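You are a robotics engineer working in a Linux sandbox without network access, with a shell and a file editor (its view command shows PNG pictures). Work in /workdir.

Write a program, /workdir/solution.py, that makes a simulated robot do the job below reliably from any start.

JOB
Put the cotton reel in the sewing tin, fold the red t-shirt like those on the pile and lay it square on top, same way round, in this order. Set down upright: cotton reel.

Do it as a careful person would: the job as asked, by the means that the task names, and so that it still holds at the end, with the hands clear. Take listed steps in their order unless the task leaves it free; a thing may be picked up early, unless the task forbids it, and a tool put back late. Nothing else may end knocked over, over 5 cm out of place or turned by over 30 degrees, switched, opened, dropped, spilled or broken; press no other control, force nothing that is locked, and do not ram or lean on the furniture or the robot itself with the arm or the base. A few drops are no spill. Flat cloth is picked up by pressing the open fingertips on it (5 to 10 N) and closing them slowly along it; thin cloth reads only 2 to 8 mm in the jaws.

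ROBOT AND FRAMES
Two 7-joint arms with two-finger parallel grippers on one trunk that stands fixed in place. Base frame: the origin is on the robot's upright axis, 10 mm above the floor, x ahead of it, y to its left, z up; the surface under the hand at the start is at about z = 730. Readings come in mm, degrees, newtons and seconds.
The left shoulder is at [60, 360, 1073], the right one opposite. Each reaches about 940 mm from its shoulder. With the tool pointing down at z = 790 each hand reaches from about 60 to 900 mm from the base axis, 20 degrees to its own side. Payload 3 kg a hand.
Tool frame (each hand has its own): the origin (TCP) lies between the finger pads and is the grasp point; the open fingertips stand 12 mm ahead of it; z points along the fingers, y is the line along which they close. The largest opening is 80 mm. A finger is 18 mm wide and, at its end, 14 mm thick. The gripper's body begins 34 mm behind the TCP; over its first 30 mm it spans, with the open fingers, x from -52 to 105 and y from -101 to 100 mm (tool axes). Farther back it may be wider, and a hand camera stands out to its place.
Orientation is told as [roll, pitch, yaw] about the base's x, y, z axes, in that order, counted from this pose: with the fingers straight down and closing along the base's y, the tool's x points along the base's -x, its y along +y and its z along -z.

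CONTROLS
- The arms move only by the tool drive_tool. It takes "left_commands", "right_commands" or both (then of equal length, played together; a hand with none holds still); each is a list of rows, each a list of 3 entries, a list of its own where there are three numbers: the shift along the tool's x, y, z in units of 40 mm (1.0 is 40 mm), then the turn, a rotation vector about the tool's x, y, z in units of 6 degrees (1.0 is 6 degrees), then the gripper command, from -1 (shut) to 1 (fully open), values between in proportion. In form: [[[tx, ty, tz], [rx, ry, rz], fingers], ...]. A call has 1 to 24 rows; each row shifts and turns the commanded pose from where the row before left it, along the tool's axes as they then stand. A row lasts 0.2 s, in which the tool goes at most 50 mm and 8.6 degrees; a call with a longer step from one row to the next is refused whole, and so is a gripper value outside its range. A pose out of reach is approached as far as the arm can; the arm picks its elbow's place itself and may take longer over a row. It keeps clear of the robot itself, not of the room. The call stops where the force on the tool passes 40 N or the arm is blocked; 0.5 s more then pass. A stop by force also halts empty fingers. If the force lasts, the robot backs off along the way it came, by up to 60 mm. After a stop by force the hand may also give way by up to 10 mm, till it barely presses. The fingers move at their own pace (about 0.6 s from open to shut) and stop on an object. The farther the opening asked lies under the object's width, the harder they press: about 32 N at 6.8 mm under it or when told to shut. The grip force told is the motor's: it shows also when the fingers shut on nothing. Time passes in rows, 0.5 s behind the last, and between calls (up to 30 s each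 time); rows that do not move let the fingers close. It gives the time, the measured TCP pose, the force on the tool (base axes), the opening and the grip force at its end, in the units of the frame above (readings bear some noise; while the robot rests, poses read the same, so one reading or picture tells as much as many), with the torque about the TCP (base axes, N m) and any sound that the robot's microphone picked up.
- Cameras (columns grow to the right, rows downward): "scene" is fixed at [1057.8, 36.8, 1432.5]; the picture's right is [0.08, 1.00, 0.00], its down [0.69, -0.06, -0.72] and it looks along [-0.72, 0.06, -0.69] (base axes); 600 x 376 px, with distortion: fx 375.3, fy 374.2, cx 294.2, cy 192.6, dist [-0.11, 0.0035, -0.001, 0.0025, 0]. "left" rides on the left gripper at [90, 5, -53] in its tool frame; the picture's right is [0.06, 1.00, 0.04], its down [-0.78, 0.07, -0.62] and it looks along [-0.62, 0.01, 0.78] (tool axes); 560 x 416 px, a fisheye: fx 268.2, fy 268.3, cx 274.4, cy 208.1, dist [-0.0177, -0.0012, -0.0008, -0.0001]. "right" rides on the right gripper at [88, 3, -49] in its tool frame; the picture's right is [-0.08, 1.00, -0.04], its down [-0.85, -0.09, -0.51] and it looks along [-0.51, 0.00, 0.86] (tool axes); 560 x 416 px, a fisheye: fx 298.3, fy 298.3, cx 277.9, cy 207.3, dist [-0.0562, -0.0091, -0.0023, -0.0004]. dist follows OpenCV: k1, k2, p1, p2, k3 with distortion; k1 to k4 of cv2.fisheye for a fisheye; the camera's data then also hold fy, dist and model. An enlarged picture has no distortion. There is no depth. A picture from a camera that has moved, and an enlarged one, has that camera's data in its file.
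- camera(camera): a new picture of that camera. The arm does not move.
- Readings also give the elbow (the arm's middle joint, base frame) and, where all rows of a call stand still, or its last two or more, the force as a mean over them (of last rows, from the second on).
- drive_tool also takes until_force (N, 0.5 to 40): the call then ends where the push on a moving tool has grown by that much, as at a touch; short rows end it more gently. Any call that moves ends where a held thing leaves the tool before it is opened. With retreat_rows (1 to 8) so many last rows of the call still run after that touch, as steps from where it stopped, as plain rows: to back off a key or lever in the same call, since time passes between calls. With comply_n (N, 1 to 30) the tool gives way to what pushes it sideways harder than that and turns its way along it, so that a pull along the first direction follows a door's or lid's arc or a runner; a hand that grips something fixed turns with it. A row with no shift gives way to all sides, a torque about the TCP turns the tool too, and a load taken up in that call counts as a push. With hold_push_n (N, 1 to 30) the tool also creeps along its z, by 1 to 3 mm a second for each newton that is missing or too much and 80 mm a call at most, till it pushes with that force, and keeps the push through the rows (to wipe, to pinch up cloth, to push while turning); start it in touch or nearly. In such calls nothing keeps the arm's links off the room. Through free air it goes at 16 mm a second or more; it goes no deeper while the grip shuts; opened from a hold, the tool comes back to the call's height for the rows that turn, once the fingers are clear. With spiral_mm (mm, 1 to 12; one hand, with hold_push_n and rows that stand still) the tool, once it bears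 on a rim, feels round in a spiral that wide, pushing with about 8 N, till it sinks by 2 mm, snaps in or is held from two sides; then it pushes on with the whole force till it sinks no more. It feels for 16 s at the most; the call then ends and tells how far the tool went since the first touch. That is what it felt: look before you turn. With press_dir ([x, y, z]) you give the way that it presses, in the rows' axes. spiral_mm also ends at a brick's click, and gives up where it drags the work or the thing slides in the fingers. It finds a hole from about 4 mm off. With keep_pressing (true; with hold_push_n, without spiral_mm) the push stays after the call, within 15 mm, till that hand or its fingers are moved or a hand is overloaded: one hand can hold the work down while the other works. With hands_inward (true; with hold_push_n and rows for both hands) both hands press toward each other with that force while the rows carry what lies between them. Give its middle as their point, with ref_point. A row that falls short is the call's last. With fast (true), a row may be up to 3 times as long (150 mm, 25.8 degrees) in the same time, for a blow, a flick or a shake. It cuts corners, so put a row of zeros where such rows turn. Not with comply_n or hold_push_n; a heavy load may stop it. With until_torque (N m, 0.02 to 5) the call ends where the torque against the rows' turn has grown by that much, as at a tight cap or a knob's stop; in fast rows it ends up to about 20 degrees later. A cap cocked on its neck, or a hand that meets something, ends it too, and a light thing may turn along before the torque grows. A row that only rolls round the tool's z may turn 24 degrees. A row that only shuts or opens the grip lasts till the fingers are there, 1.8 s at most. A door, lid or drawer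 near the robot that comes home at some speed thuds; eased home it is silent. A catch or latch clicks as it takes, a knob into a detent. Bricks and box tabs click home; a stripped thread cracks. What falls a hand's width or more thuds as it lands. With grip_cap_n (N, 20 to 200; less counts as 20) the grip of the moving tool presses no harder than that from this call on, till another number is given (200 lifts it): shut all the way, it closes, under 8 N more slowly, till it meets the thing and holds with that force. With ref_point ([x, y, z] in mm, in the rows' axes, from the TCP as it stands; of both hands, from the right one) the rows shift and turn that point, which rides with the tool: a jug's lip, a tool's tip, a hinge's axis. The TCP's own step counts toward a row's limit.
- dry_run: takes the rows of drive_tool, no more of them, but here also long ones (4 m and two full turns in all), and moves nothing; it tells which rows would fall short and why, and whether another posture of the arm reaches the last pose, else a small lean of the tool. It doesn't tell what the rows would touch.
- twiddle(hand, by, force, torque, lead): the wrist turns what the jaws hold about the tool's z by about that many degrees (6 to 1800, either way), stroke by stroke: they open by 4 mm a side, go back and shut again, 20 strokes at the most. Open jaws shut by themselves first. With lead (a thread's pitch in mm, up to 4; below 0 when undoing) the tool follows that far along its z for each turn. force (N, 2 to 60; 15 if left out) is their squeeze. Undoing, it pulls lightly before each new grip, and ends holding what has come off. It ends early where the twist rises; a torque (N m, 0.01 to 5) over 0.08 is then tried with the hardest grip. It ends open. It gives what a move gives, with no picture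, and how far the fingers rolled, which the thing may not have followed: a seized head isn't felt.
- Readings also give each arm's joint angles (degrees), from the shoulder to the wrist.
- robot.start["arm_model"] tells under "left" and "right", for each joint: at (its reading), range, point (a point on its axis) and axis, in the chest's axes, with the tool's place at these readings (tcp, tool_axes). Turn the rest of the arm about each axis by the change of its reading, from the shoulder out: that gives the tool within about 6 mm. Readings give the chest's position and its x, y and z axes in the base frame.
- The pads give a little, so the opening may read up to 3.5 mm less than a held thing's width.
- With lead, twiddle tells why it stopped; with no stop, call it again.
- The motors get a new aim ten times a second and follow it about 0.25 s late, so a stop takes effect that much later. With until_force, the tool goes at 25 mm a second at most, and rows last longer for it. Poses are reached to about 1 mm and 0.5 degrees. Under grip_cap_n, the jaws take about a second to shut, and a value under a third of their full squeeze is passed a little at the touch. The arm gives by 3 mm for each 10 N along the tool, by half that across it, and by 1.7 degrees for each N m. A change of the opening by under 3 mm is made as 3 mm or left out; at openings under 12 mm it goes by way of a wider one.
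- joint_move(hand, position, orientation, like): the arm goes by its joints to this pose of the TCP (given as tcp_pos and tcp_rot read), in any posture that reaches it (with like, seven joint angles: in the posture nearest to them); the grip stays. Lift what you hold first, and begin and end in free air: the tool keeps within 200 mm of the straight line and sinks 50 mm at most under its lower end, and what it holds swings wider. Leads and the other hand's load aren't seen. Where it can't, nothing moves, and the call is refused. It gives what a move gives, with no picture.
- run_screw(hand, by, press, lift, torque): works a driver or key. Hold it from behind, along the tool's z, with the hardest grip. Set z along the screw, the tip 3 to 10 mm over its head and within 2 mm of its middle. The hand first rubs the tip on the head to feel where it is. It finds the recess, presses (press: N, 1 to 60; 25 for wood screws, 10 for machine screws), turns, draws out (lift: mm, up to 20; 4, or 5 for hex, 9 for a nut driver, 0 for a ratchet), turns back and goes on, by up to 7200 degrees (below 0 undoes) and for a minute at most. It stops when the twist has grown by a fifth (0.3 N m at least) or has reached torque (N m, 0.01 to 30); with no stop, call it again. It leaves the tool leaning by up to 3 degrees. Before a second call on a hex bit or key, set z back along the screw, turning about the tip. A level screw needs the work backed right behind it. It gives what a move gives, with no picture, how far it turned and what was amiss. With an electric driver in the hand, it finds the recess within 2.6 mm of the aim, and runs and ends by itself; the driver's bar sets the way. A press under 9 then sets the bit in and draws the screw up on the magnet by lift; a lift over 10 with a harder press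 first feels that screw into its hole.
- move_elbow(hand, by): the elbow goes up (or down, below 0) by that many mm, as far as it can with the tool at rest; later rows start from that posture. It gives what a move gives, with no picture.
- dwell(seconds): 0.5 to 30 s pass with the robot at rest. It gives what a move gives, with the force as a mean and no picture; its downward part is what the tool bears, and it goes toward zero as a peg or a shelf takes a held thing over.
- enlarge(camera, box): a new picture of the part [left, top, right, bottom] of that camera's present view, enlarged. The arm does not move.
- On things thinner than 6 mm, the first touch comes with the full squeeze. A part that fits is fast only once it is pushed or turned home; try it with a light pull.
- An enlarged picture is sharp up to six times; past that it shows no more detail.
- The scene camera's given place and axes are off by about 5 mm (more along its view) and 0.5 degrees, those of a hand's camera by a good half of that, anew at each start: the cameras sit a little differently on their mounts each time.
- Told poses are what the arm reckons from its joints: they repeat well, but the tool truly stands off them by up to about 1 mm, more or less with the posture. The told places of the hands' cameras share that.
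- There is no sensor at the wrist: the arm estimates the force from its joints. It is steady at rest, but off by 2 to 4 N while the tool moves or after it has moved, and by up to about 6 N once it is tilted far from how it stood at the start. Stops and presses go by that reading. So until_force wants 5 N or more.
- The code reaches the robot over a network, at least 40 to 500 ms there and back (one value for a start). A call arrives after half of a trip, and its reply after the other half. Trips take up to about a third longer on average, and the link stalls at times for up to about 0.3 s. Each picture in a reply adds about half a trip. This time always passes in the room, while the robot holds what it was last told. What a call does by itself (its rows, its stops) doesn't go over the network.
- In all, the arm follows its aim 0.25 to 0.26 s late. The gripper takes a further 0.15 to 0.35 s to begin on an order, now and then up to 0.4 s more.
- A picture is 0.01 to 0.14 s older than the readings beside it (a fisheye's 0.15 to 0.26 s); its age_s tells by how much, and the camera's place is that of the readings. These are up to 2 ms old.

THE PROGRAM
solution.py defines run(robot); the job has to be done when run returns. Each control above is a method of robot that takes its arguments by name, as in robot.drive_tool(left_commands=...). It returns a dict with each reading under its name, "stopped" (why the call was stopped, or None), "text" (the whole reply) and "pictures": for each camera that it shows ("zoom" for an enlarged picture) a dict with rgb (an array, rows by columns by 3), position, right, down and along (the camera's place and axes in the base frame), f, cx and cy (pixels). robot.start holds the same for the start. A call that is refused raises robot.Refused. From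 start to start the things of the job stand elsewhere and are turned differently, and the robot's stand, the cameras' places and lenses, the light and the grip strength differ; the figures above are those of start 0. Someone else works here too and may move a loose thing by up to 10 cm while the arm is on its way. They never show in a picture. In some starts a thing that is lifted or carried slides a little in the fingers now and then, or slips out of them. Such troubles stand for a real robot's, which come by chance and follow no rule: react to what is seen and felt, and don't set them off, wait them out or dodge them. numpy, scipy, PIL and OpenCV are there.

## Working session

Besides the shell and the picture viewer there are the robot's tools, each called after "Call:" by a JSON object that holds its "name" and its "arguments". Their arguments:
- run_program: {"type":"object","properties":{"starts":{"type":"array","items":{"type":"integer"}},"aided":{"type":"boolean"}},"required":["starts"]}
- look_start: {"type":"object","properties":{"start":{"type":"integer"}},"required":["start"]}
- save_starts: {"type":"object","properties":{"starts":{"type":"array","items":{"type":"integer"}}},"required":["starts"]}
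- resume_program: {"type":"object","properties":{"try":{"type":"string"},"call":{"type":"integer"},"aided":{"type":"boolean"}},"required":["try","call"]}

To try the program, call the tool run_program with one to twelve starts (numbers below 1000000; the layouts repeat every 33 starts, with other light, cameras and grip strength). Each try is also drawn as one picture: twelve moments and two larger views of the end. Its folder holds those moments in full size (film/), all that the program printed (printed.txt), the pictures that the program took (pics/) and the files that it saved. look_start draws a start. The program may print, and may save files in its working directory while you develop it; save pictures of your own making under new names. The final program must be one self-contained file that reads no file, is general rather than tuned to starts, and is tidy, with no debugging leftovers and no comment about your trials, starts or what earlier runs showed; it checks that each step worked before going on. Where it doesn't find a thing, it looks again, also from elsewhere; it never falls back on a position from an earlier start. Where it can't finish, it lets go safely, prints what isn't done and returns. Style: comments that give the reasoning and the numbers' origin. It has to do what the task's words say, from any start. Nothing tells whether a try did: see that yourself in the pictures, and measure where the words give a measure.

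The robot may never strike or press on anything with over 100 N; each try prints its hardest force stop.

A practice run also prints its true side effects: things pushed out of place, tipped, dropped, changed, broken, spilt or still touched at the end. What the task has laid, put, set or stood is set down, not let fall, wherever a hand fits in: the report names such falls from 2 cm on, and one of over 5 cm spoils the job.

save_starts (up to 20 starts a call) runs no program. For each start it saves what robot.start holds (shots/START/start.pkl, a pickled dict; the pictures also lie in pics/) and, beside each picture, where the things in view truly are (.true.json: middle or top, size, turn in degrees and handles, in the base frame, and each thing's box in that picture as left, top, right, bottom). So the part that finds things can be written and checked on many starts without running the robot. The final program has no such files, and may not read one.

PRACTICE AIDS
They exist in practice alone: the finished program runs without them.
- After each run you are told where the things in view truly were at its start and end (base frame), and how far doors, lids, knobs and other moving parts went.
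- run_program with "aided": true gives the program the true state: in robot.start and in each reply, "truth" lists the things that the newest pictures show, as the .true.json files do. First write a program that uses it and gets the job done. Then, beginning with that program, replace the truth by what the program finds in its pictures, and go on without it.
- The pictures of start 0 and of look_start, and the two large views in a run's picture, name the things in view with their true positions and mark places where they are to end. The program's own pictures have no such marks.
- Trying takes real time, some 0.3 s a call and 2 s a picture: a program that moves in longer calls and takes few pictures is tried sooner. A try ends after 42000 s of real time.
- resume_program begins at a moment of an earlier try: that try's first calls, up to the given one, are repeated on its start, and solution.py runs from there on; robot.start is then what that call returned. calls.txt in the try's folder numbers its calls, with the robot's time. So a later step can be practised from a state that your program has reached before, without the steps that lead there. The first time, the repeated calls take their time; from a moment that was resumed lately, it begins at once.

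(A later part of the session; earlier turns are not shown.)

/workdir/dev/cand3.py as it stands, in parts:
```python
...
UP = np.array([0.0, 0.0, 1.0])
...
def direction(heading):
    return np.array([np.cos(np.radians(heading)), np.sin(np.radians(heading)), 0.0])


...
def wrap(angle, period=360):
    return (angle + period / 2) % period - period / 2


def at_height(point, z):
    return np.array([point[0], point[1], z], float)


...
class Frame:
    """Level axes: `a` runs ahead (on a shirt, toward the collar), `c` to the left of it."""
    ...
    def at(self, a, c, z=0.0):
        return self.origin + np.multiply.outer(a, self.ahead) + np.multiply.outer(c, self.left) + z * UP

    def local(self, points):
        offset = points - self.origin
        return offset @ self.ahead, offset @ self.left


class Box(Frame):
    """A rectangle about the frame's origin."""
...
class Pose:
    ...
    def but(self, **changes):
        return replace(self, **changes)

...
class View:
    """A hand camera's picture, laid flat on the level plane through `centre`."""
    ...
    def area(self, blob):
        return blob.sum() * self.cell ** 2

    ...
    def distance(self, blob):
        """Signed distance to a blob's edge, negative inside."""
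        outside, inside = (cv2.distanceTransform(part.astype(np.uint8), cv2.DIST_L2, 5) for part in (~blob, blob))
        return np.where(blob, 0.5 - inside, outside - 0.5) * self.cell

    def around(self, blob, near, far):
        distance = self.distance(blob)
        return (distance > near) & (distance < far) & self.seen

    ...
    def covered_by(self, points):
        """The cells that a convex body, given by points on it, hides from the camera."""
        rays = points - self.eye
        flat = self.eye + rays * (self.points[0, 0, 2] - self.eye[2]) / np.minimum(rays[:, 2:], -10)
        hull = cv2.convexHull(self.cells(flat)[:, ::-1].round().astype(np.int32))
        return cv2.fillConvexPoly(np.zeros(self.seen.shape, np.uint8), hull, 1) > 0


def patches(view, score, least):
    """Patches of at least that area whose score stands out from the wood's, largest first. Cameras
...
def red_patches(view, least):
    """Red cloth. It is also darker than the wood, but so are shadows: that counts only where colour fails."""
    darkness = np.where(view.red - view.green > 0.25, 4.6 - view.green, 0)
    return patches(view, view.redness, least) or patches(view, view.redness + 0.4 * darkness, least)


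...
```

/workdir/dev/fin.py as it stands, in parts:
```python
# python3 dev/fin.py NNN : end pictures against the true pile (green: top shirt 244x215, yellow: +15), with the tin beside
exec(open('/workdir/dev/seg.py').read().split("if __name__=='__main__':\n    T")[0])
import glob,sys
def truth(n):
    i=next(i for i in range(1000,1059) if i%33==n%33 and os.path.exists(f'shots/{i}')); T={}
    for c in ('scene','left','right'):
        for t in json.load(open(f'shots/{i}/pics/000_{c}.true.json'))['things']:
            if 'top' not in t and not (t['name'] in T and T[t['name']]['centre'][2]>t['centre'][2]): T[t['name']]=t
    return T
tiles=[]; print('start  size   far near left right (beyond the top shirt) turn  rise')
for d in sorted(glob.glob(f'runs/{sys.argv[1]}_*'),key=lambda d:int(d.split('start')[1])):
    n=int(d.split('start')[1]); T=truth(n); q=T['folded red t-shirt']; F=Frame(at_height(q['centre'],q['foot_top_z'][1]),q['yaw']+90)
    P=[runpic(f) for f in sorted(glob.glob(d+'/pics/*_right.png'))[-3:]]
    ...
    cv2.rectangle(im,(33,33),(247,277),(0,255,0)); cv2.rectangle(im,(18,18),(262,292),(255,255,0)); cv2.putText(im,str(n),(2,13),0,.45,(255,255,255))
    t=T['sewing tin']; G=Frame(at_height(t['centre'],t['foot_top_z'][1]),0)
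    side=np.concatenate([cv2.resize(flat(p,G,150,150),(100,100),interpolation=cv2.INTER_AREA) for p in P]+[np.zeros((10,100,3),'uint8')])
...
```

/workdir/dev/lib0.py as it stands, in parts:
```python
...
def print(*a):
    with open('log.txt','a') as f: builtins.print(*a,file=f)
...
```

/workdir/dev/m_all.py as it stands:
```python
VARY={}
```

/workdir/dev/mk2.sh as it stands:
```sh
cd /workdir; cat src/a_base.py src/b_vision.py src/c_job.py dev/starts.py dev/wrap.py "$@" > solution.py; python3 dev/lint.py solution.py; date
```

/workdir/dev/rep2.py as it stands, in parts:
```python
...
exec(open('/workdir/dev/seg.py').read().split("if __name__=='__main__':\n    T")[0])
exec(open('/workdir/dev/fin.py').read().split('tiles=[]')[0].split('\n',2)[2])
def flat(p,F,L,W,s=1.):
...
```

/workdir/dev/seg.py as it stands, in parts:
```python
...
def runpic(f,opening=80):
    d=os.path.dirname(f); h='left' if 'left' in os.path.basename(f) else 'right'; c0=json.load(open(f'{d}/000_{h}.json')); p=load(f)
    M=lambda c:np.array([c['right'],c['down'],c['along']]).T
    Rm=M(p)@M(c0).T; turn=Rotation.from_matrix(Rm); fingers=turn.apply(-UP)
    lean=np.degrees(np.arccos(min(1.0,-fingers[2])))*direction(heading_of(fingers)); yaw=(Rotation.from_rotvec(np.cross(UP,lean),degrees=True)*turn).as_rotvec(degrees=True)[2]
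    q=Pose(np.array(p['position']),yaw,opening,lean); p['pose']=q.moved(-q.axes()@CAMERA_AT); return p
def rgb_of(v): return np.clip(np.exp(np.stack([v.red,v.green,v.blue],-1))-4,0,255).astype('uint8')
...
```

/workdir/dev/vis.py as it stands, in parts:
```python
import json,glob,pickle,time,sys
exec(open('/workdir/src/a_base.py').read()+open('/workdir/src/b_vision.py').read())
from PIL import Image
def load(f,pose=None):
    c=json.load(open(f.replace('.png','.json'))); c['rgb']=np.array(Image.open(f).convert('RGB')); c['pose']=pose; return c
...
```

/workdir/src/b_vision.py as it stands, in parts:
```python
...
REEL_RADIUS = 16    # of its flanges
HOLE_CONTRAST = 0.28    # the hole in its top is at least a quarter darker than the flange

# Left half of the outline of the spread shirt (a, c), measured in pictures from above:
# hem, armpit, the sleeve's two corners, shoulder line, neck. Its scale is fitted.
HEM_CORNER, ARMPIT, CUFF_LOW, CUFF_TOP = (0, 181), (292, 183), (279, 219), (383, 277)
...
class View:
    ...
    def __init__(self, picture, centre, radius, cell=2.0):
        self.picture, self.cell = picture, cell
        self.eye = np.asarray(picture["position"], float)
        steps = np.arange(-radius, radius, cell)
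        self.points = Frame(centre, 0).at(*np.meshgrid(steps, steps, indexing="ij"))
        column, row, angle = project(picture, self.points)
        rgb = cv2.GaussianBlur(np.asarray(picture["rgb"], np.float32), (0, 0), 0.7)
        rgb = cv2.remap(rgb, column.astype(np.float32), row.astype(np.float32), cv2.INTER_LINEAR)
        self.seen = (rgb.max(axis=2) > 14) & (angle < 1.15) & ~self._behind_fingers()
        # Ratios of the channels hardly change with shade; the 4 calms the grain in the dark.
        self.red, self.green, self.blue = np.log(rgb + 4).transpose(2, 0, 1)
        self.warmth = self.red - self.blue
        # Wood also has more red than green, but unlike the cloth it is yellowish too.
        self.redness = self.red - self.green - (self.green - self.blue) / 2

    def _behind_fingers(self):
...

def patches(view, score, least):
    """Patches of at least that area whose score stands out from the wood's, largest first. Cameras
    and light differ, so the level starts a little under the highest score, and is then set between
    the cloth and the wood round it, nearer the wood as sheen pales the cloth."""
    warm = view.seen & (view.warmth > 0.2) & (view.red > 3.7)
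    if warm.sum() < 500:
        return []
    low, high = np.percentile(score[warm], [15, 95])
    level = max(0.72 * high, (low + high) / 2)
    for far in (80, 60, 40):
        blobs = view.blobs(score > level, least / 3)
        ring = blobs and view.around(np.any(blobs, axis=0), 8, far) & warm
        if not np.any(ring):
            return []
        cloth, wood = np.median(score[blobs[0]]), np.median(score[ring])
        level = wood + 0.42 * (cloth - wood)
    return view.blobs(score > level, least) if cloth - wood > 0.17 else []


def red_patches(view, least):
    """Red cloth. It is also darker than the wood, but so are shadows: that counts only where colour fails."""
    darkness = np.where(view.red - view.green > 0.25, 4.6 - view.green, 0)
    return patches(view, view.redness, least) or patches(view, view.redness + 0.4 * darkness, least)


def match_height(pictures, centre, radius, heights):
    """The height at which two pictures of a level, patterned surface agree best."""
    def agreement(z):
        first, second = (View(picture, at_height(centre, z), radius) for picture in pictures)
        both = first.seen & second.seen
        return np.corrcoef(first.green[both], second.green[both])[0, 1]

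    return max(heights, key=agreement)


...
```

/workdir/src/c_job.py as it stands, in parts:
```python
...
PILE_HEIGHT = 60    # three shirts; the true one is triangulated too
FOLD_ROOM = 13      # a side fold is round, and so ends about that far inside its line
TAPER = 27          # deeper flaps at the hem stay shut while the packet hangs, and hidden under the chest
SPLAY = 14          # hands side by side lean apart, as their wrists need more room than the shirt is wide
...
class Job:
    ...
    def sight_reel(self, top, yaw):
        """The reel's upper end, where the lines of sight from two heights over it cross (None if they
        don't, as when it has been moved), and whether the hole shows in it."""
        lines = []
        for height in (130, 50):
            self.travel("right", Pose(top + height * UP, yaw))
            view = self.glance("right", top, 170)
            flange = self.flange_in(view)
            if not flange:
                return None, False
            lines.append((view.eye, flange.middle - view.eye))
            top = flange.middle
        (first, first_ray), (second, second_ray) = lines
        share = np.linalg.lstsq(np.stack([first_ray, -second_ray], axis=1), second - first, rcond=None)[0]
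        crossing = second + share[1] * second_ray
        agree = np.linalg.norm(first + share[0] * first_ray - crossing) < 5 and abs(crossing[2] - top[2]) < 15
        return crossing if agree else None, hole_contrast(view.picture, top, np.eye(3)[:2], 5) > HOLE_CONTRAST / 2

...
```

View /tmp/a.png

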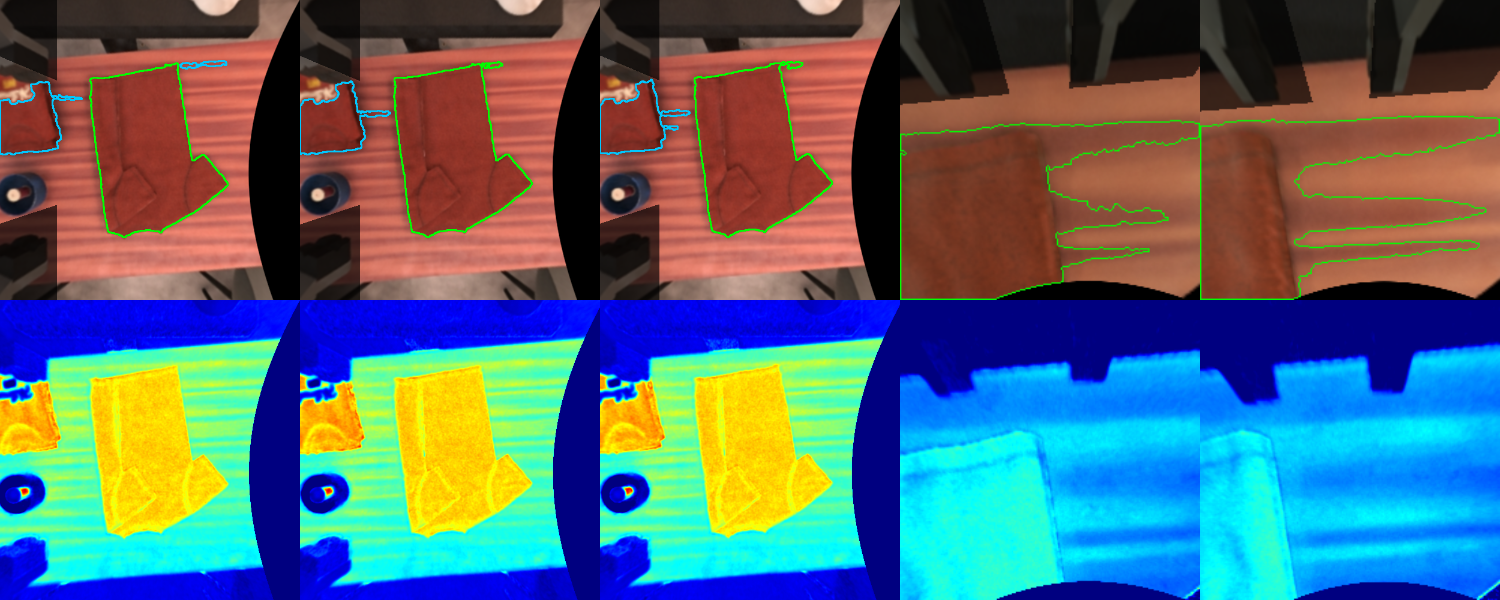

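```bash
cd /workdir && nproc; free -g | head -2; cat dev/old_red.py | head -30; cat > dev/bench.py <<'E'
# views of the cloth as the program takes them, from the pictures of earlier runs
exec(open('/workdir/dev/seg.py').read().split("if __name__=='__main__':\n    T")[0])
exec(open('/workdir/dev/fin.py').read().split('tiles=[]')[0].split('\n',2)[2])
from multiprocessing import Pool
from functools import lru_cache
cv2.setNumThreads(1); truth=lru_cache(None)(truth)
def view_of(f):
    d=os.path.dirname(os.path.dirname(f)); n=int(d.split('start')[1]); T=truth(n); q=T['folded red t-shirt']; tz=T['sewing tin']['foot_top_z'][0]
    pile=Box(at_height(q['centre'],q['foot_top_z'][1]-5),wrap(q['yaw']+90),259,235); p=runpic(f); P=p['pose']; eye=np.array(p['position']); h=eye[2]-tz; lean=np.linalg.norm(P.lean); left='left' in os.path.basename(f)
    if abs(lean-23)<12 and h>340 and left and abs(P.point[2]-tz-335)>4: kind='over'; v=View(p,at_height(eye,tz+4),.85*h,max(1,.85*h/250))
    elif not left and 350<h<420 and np.linalg.norm((eye-pile.origin)[:2])<45: return 'pile',View(p,at_height(pile.origin,eye[2]-330),260,1.0)
    elif 52<P.point[2]-tz<72 and int(os.path.basename(f)[:3])>85: p['pose']=P.but(opening=42); kind='aim'; v=View(p,at_height(P.point,tz+4),110,1.0)
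    elif abs(P.point[2]-tz-335)<=4 and lean<19: p['pose']=P.but(opening=7); kind='hang'; v=View(p,P.point-215*UP-12*direction(P.yaw),110,1.0)
    elif abs(P.point[2]-tz-200)<=4 and left: p['pose']=P.but(opening=5); kind='neck'; v=View(p,Frame(at_height(P.point,tz+3),P.yaw+90).at(195,-65),220,1.0)
    else: return None,None
    rim=pile.rim(); v.seen&=~v.covered_by(np.concatenate([rim,rim+(tz-rim[0,2])*UP])); return kind,v
FILES=[f for r in ('035','036','037','038','039','040','041','042','044','047','048','050','053','054','055') for f in sorted(glob.glob(f'/workdir/runs/{r}_*/pics/*t.png')) if '/000_' not in f]
def name(f): return f.split('runs/')[1].replace('_start','.').replace('/pics/','/')[:-4].replace('_left','l').replace('_right','r')
E
cat > dev/b1.py <<'E'
exec(open('/workdir/dev/bench.py').read())
def one(f):
    k,v=view_of(f)
    if not k: return None
    b=red_patches(v,1500)
    if not b: return (f,k,0,0,0,0,0)
    core=v.distance(b[0])<-18; core=v.distance(core)<14; ring=v.around(core,12,50)&(v.warmth>.2)&(v.red>3.7); core&=v.seen
    if core.sum()<50 or ring.sum()<50: return (f,k,0,0,0,0,0)
    c,w=v.redness[core],v.redness[ring]
    return f,k,len(patches(v,v.redness,1500))>0,np.median(c)-np.median(w),(np.percentile(w,90)-np.median(w)),np.median(c)-np.percentile(c,10),v.area(b[0]&(v.distance(core)>14))
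R=[r for r in Pool().map(one,FILES,20) if r]; pickle.dump(R,open('/tmp/b1.pkl','wb'))
for k in('over','pile','aim','hang','neck'):
    A=np.array([r[2:] for r in R if r[1]==k],float); print(k,len(A),'colour ok %.3f'%A[:,0].mean(),'contrast',np.percentile(A[:,1],[1,5,25,50]).round(2),'wood spread/contrast',np.percentile(A[:,2]/(A[:,1]+1e-6),[50,75,90,95,99]).round(2),'spur',np.percentile(A[:,4],[50,90,95,99]).round())
E
time OMP_NUM_THREADS=1 python3 dev/b1.py
```

```text
2
               total        used        free      shared  buff/cache   available
Mem:               3           0           3           0           0           3
def old_red(view, least):
    """Patches of red cloth of at least that area, largest first. Cameras and light differ, so the
    level starts a little under the reddest part, and is then set between the cloth and the wood
    round it, nearer the wood as sheen pales the cloth."""
    warm = view.seen & (view.warmth > 0.2) & (view.red > 3.7)
    if warm.sum() < 500:
        return []
    level = 0.72 * np.percentile(view.redness[warm], 95)
    for far in (80, 60, 40):
        blobs = view.blobs(view.redness > level, least / 3)
        if not blobs:
            return []
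        ring = view.around(np.any(blobs, axis=0), 8, far) & warm
        if not ring.any():
            return []
        cloth, wood = np.median(view.redness[blobs[0]]), np.median(view.redness[ring])
        level = wood + 0.42 * (cloth - wood)
    return view.blobs(view.redness > level, least) if cloth - wood > 0.15 else []

multiprocessing.pool.RemoteTraceback: 
"""
Traceback (most recent call last):
  File "/workdir/dev/b1.py", line 3, in one
    k,v=view_of(f)
        ~~~~~~~^^^
  File "<string>", line 9, in view_of
  File "<string>", line 6, in runpic
FileNotFoundError: [Errno 2] No such file or directory: '/workdir/runs/037_start144/pics/000_left.json'
"""

The above exception was the direct cause of the following exception:

Traceback (most recent call last):
  File "/workdir/dev/b1.py", line 11, in <module>
    R=[r for r in Pool().map(one,FILES,20) if r]; pickle.dump(R,open('/tmp/b1.pkl','wb'))
                  ~~~~~~~~~~^^^^^^^^^^^^^^
FileNotFoundError: [Errno 2] No such file or directory: '/workdir/runs/037_start144/pics/000_left.json'

real	1m8.459s
user	2m1.325s
sys	0m10.840s
```

```bash
cd /workdir && sed -i "s|if '/000_' not in f\]|if '/000_' not in f and os.path.exists(os.path.dirname(f)+'/000_left.json')]|" dev/bench.py && time OMP_NUM_THREADS=1 python3 dev/b1.py 2>&1 | tail -8
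```

```text
over 1164 colour ok 1.000 contrast [0.23 0.29 0.53 0.71] wood spread/contrast [0.06 0.09 0.14 0.2  0.35] spur [  0.   0.   0. 282.]
pile 245 colour ok 1.000 contrast [0.29 0.41 0.59 0.75] wood spread/contrast [0.04 0.06 0.09 0.12 0.19] spur [ 0.  0.  0. 25.]
aim 698 colour ok 0.963 contrast [0.08 0.19 0.43 0.6 ] wood spread/contrast [0.09 0.25 0.73 0.87 1.12] spur [  86. 1637. 2146. 5986.]
hang 78 colour ok 0.936 contrast [0.06 0.17 0.32 0.46] wood spread/contrast [0.09 0.14 0.21 0.4  1.28] spur [  60.  312.  449. 1379.]
neck 67 colour ok 1.000 contrast [0.27 0.38 0.49 0.63] wood spread/contrast [0.08 0.14 0.19 0.29 0.74] spur [   0.  228.  713. 1436.]
real	1m17.293s
user	2m18.599s
sys	0m12.213s
```

```bash
cd /workdir && cat > dev/new_red.py <<'E'
SH,LV,EPS=0.3,0.45,0.03
def new_red(view, least):
    warm = view.seen & (view.warmth > 0.2) & (view.red > 3.7)
    if warm.sum() < 500:
        return []
    colours = np.stack([view.red, view.green, view.blue], axis=-1)
    reddish = view.red - view.green > 0.25
    score = view.redness + 0.2 * np.where(reddish, 4.6 - view.green, 0)
    low, high = np.percentile(score[warm], [15, 95])
    mask = score > max(0.72 * high, (low + high) / 2)
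    for far in (80, 60, 40):
        blobs = view.blobs(mask, least / 3)
        ring = blobs and view.around(np.any(blobs, axis=0), 8, far) & warm
        if np.sum(ring) < 20:
            return []
        cloth, wood = colours[blobs[0] & mask], colours[ring]
        gap = np.median(cloth, axis=0) - np.median(wood, axis=0)
        weights = np.linalg.solve(np.cov(cloth.T) + np.cov(wood.T) + SH ** 2 + EPS ** 2 * np.eye(3), gap)
        view.score = (colours - np.median(wood, axis=0)) @ weights / (gap @ weights); view.sep=np.sqrt(gap@weights); view.w=weights/(gap@weights)
        mask = reddish & (view.score > LV)
    return view.blobs(mask, least)
E
cat > dev/b2.py <<'E'
exec(open('/workdir/dev/bench.py').read()); exec(open('/workdir/dev/new_red.py').read())
def tile(f,S=190):
    k,v=view_of(f); im=np.ascontiguousarray(rgb_of(v)); im=np.clip(im*(215/np.percentile(im[...,0],90)),0,255).astype('uint8'); im[~v.seen]//=3; im=cv2.resize(im,(S,S),interpolation=cv2.INTER_AREA); v.sep=0
    for fn,col in((red_patches,(0,120,255)),(new_red,(0,255,0))):
        for b in fn(v,1500)[:1]: cv2.drawContours(im,cv2.findContours((cv2.resize(b.astype('f'),(S,S),interpolation=cv2.INTER_AREA)>.5).astype('uint8'),0,1)[0],-1,col,1)
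    cv2.putText(im,name(f)+' %.1f'%v.sep,(2,11),0,.38,(255,255,0)); return im
def sheet(fs,cols=8):
    out=[tile(f) for f in fs]; out+=[out[0]*0]*(-len(out)%cols)
    Image.fromarray(np.concatenate([np.concatenate(out[i:i+cols],1) for i in range(0,len(out),cols)])).save('/tmp/a.png')
def diff(r):
    k,v=view_of(r[0]); v.sep=0; a,b=red_patches(v,1500),new_red(v,1500)
    if not a or not b: return r[0],k,1e5*(bool(a)!=bool(b)),0,v.sep
    a,b=a[0],b[0]; per=(a&~ndimage.binary_erosion(a)).sum()*v.cell
    return r[0],k,v.area(a&(v.distance(b)>4))+v.area(b&(v.distance(a)>4)),(v.area(b)-v.area(a))/per,v.sep
def worst(D,k,n,per=2):
    o=[]
    for d in sorted((d for d in D if d[1]==k),key=lambda d:-d[2]):
        if sum(x.split('/pics')[0].split('start')[1]==d[0].split('/pics')[0].split('start')[1] for x in o)<per: o.append(d[0])
    return o[:n]
if __name__=='__main__':
    D=Pool().map(diff,pickle.load(open('/tmp/b1.pkl','rb')),20); pickle.dump(D,open('/tmp/b2.pkl','wb'))
    for k in('over','pile','aim','hang','neck'):
        A=np.array([r[2:] for r in D if r[1]==k],float); print(k,'differ',(A[:,0]>150).sum(),'of',len(A),'edge shift',np.percentile(A[:,1],[5,50,95]).round(2),'sep',np.percentile(A[:,2],[0,1,5,50]).round(1))
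    sheet(worst(D,'over',8)+worst(D,'pile',3,1)+worst(D,'aim',13,1)+worst(D,'hang',5)+worst(D,'neck',3))
E
time OMP_NUM_THREADS=1 python3 dev/b2.py 2>&1 | tail -8
```

```text
over differ 9 of 1164 edge shift [-0.64 -0.23  0.14] sep [2.9 3.5 4.4 7.6]
pile differ 1 of 245 edge shift [-0.53 -0.17  0.24] sep [3.2 3.4 4.6 7. ]
aim differ 84 of 698 edge shift [-2.26 -0.01  0.69] sep [1.6 1.8 2.7 5.5]
hang differ 3 of 78 edge shift [-0.87  0.17  1.35] sep [1.5 2.2 2.6 5.2]
neck differ 6 of 67 edge shift [-1.08  0.    0.36] sep [3.2 3.3 3.5 5.1]
real	1m24.023s
user	2m27.136s
sys	0m16.187s
```

View /tmp/a.png

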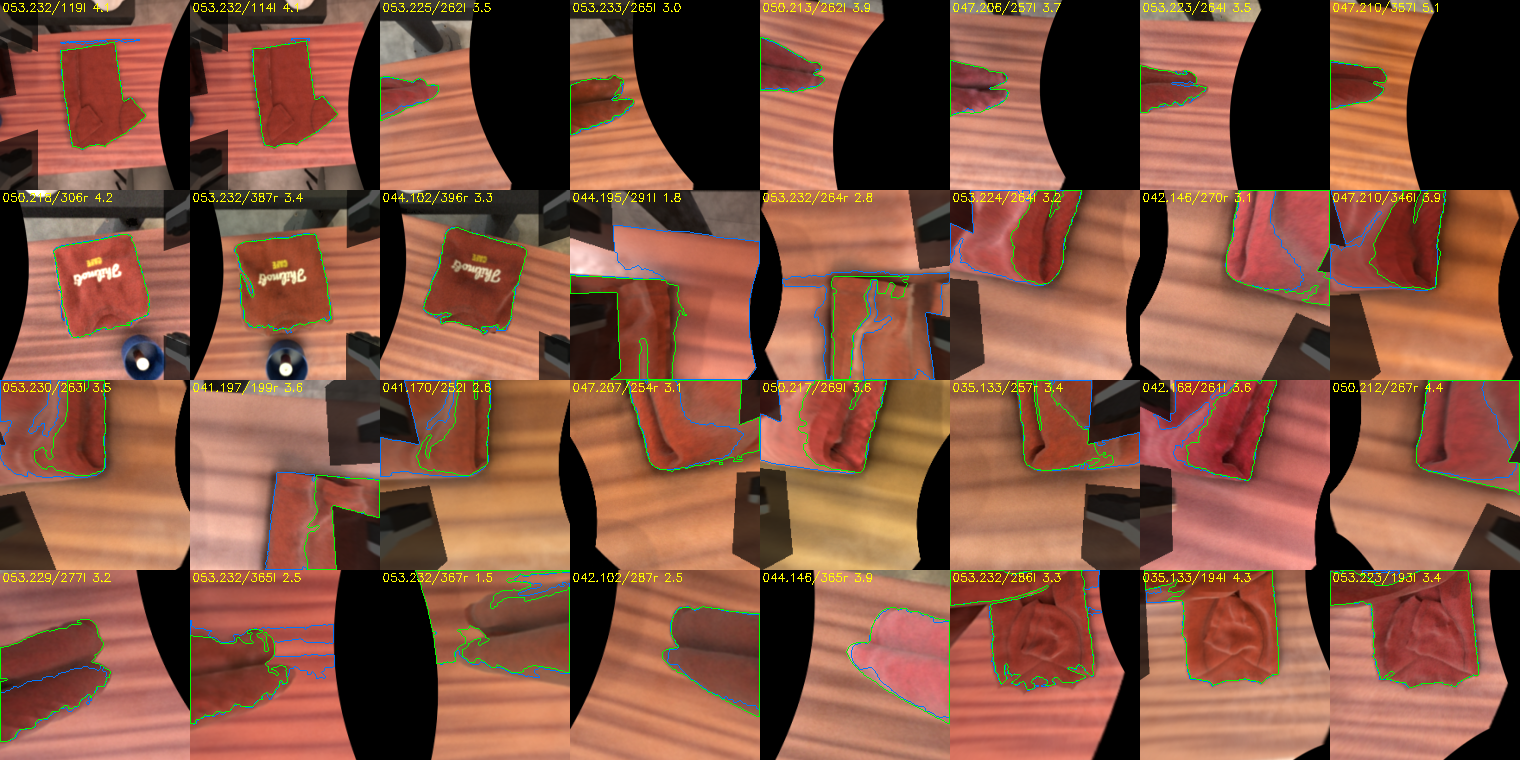

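```bash
cd /workdir && python3 - <<'E'
s=open('dev/new_red.py').read()
s=s.replace("SH,LV,EPS=0.3,0.45,0.03","SH,LV,EPS=0.15,0.42,0.02; RED=np.array([1,-1.5,.5])")
s=s.replace("weights = np.linalg","weights = RED if gap @ RED > 0.3 else np.linalg").replace("view.sep=np.sqrt(gap@weights)","view.sep=10*gap@RED")
open('dev/new_red.py','w').write(s)
s=open('dev/bench.py').read().replace("abs(P.point[2]-tz-335)>4","lean>19").replace("abs(P.point[2]-tz-335)<=4","abs(P.point[2]-tz-335)<=12").replace("abs(P.point[2]-tz-200)<=4","abs(P.point[2]-tz-200)<=12")
open('dev/bench.py','w').write(s)
s=open('dev/b2.py').read().replace("pickle.load(open('/tmp/b1.pkl','rb')),20);","[(f,) for f in FILES],20); D=[d for d in D if d];").replace("k,v=view_of(r[0]); v.sep=0;","k,v=view_of(r[0])\n    if not k: return None\n    v.sep=0;").replace("worst(D,'over',8)+worst(D,'pile',3,1)+worst(D,'aim',13,1)+worst(D,'hang',5)+worst(D,'neck',3)","worst(D,'over',3,1)+worst(D,'pile',2,1)+worst(D,'aim',19,4)+worst(D,'hang',6)+worst(D,'neck',2)")
open('dev/b2.py','w').write(s)
E
time OMP_NUM_THREADS=1 python3 dev/b2.py 2>&1 | tail -8
```

```text
over differ 5 of 1138 edge shift [-0.05  0.04  0.18] sep [2.1 2.3 2.9 7. ]
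pile differ 1 of 245 edge shift [-0.08 -0.01  0.11] sep [1.8 2.7 4.  7.4]
aim differ 49 of 698 edge shift [-0.65 -0.01  0.54] sep [0.9 1.1 2.  6. ]
hang differ 7 of 156 edge shift [-0.46 -0.08  1.25] sep [0.6 1.  1.7 4.7]
neck differ 5 of 78 edge shift [-0.56 -0.03  0.09] sep [2.7 2.7 3.8 6.3]
real	1m19.516s
user	2m18.872s
sys	0m15.450s
```

View /tmp/a.png

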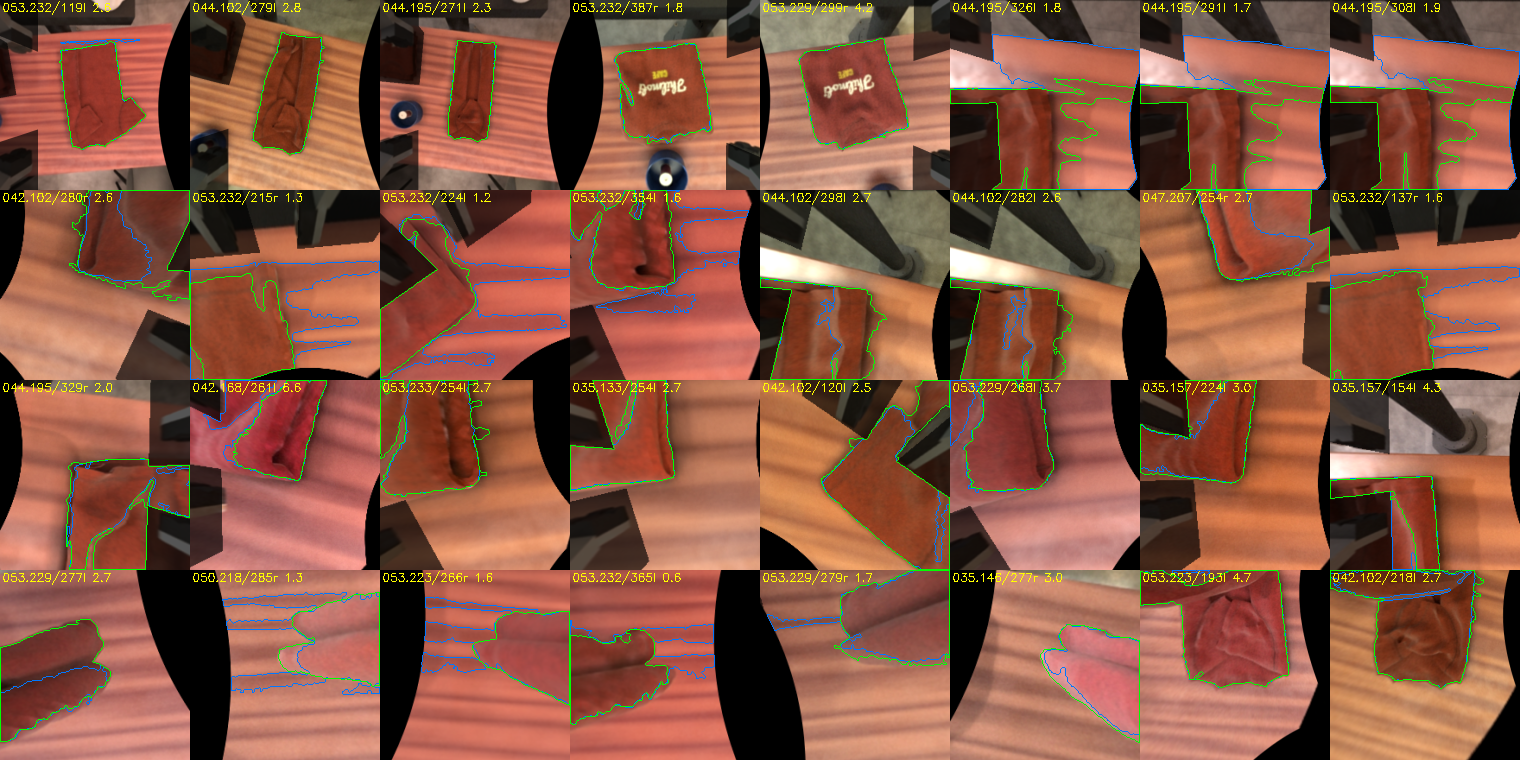

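```bash
cd /workdir && cat > dev/b3.py <<'E'
exec(open('/workdir/dev/b2.py').read().split("if __name__")[0])
SH,LV,EPS=map(float,sys.argv[1:4])
N='053.232/119l 053.232/387r 044.195/326l 044.195/291l 044.102/298l 042.102/280r 053.232/215r 053.232/224l 053.232/354l 053.232/137r 044.195/329r 053.233/254l 053.232/264r 053.232/260l 053.232/357r 053.232/091r 050.218/285r 053.223/266r 053.232/365l 053.232/367r 053.229/279r 053.232/286l 042.102/218l 044.195/271l'.split()
sheet(['/workdir/runs/'+n[:-1].replace('.','_start').replace('/','/pics/')+('_left' if n[-1]=='l' else '_right')+'.png' for n in N])
E
python3 dev/b3.py 0.33 0.42 0.02
```

```text
(no output)
```

View /tmp/a.png

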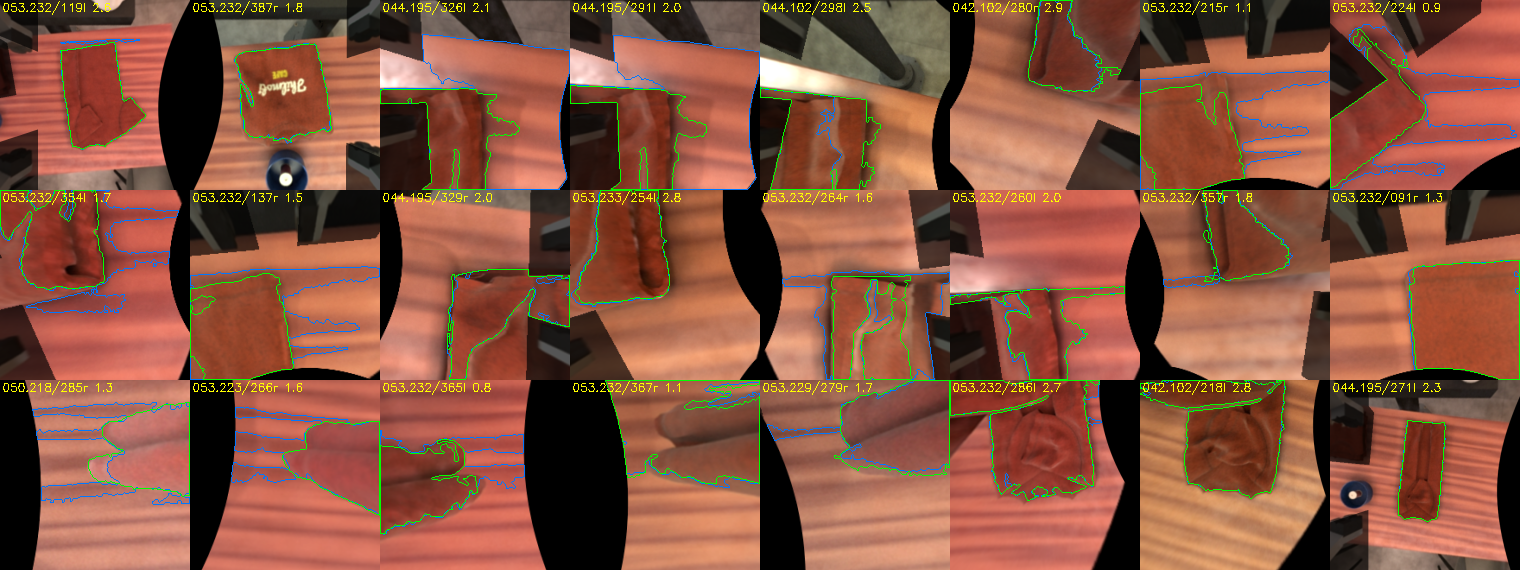

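```bash
cd /workdir && python3 - <<'E'
import sys,re; sys.path.insert(0,'/workdir/dev'); from ed import *
f='src/b_vision.py'; s=open(f).read()
i,j=s.index('def patches('),s.index('def match_height(')
open('dev/new_red.py','w').write(s[i:j].replace('def red_patches','def new_red'))
s=s[:i]+'''def telling_weights(cloth, wood):
    """The mix of the channels that tells two samples of colours apart. Redness does, unless the wood is so
    red that its grain (0.1) comes near the cloth. Then Fisher's discriminant finds a mix that is blind to
    the grain, allowing for 20 % of shade and 2 % of noise."""
    gap = np.median(cloth, axis=0) - np.median(wood, axis=0)
    if gap @ REDNESS > 0.28:
        return REDNESS
    return np.linalg.solve(np.cov(cloth.T) + np.cov(wood.T) + 0.2 ** 2 + 0.02 ** 2 * np.eye(3), gap)


def red_patches(view, least):
    """Patches of red cloth of at least that area, largest first. Cameras and light differ, so the reddest
    and darkest parts give a first guess. The level is then set between their colour and that of the
    wood round them, nearer the wood as sheen pales the cloth."""
    warm = view.seen & (view.warmth > 0.2) & (view.red > 3.7)
    if warm.sum() < 500:
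        return []
    reddish = view.red - view.green > 0.25
    score = view.redness + 0.2 * np.where(reddish, 4.6 - view.green, 0)
    low, high = np.percentile(score[warm], [15, 95])
    mask = score > max(0.72 * high, (low + high) / 2)
    for far in (80, 60, 40):
        blobs = view.blobs(mask, least / 3)
        ring = blobs and view.around(np.any(blobs, axis=0), 8, far) & warm
        if np.sum(ring) < 20:
            return []
        cloth, wood = view.colours[blobs[0] & mask], view.colours[ring]
        level = 0.42 * np.median(cloth, axis=0) + 0.58 * np.median(wood, axis=0)
        mask = reddish & ((view.colours - level) @ telling_weights(cloth, wood) > 0)
    # What stands out by no more than the grain does is wood too.
    return view.blobs(mask, least) if np.median(score[blobs[0]]) - np.median(score[ring]) > 0.12 else []


'''+s[j:]
open(f,'w').write(s)
sub(f,'''        self.red, self.green, self.blue = np.log(rgb + 4).transpose(2, 0, 1)
        self.warmth = self.red - self.blue
        # Wood also has more red than green, but unlike the cloth it is yellowish too.
        self.redness = self.red - self.green - (self.green - self.blue) / 2
''','''        self.colours = np.log(rgb + 4)
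        self.red, self.green, self.blue = self.colours.transpose(2, 0, 1)
        self.warmth, self.redness = self.red - self.blue, self.colours @ REDNESS
''','''darker than the flange
''','''darker than the flange
# Red over green, less half of green over blue: wood is red too, but unlike the cloth also yellowish.
REDNESS = np.array([1, -1.5, 0.5], np.float32)
''')
E
cat dev/vis.py | head -5; (time OMP_NUM_THREADS=1 python3 dev/b2.py) 2>&1 | cut -c1-75 | head -5; python3 dev/seg3.py; cat > /tmp/pw.py <<'E'
exec(open('/workdir/dev/bench.py').read()); R=[]
for d in sorted(glob.glob('runs/05[03]_*')):
    n=int(d.split('start')[1]); q=truth(n)['folded red t-shirt']; F=Frame(at_height(q['centre'],q['foot_top_z'][1]),wrap(q['yaw']+90)); fs=sorted(glob.glob(d+'/pics/*_right.png')); r=[]
    for f,z in((fs[3],-8),(fs[-1],16)):
        v=View(runpic(f),F.at(0,0,z),200,1.0); a,c=F.local(v.points[red_patches(v,20000)[0]]); r+=[np.percentile(x,99.8) for x in(a,-a,c,-c)]+[np.ptp(c[abs(a-k)<2]) for k in(70,0,-80)]
    R.append(r)
print('far near left right w70 w0 w-80'); print(np.mean(R,0).round().reshape(2,-1)); print(np.std(R,0).round(1).reshape(2,-1))
E
python3 /tmp/pw.py
```

```text
import json,glob,pickle,time,sys
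exec(open('/workdir/src/a_base.py').read()+open('/workdir/src/b_vision.py').read())
from PIL import Image
def load(f,pose=None):
    c=json.load(open(f.replace('.png','.json'))); c['rgb']=np.array(Image.open(f).convert('RGB')); c['pose']=pose; return c
over differ 6 of 1138 edge shift [-0.16 -0.04  0.06] sep [0. 0. 0. 0.]
pile differ 0 of 245 edge shift [-0.11  0.01  0.09] sep [0. 0. 0. 0.]
aim differ 46 of 698 edge shift [-0.25  0.01  0.69] sep [0. 0. 0. 0.]
hang differ 6 of 156 edge shift [-0.61  0.08  0.55] sep [0. 0. 0. 0.]
neck differ 5 of 78 edge shift [-0.09  0.03  0.5 ] sep [0. 0. 0. 0.]
{'tin': 71, 'reel': 39, 'shirt': 164} 19
far near left right w70 w0 w-80
[[114. 113. 100. 104. 205. 205. 189.]
 [118. 123. 113. 111. 226. 220. 208.]]
[[2.4 2.9 2.3 3.3 3.  3.  3.7]
 [4.8 7.7 7.2 7.5 7.2 7.  6.8]]
```

```bash
cd /workdir && sed 's/^out=\[\];/exec(open("dev\/new_red.py").read()); red_patches=new_red; out=[];/' dev/seg3.py > /tmp/s3.py && python3 /tmp/s3.py; python3 - <<'E'
import sys; sys.path.insert(0,'/workdir/dev'); from ed import *
sub('src/c_job.py','FOLD_ROOM = 13      #','FOLD_ROOM = 9       #','TAPER = 27 ','TAPER = 23 ')
E
bash dev/mk2.sh dev/m_all.py
```

```text
{'tin': 71, 'reel': 39, 'shirt': 164} 19
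UNUSED STARTS
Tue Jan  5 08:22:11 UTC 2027
```

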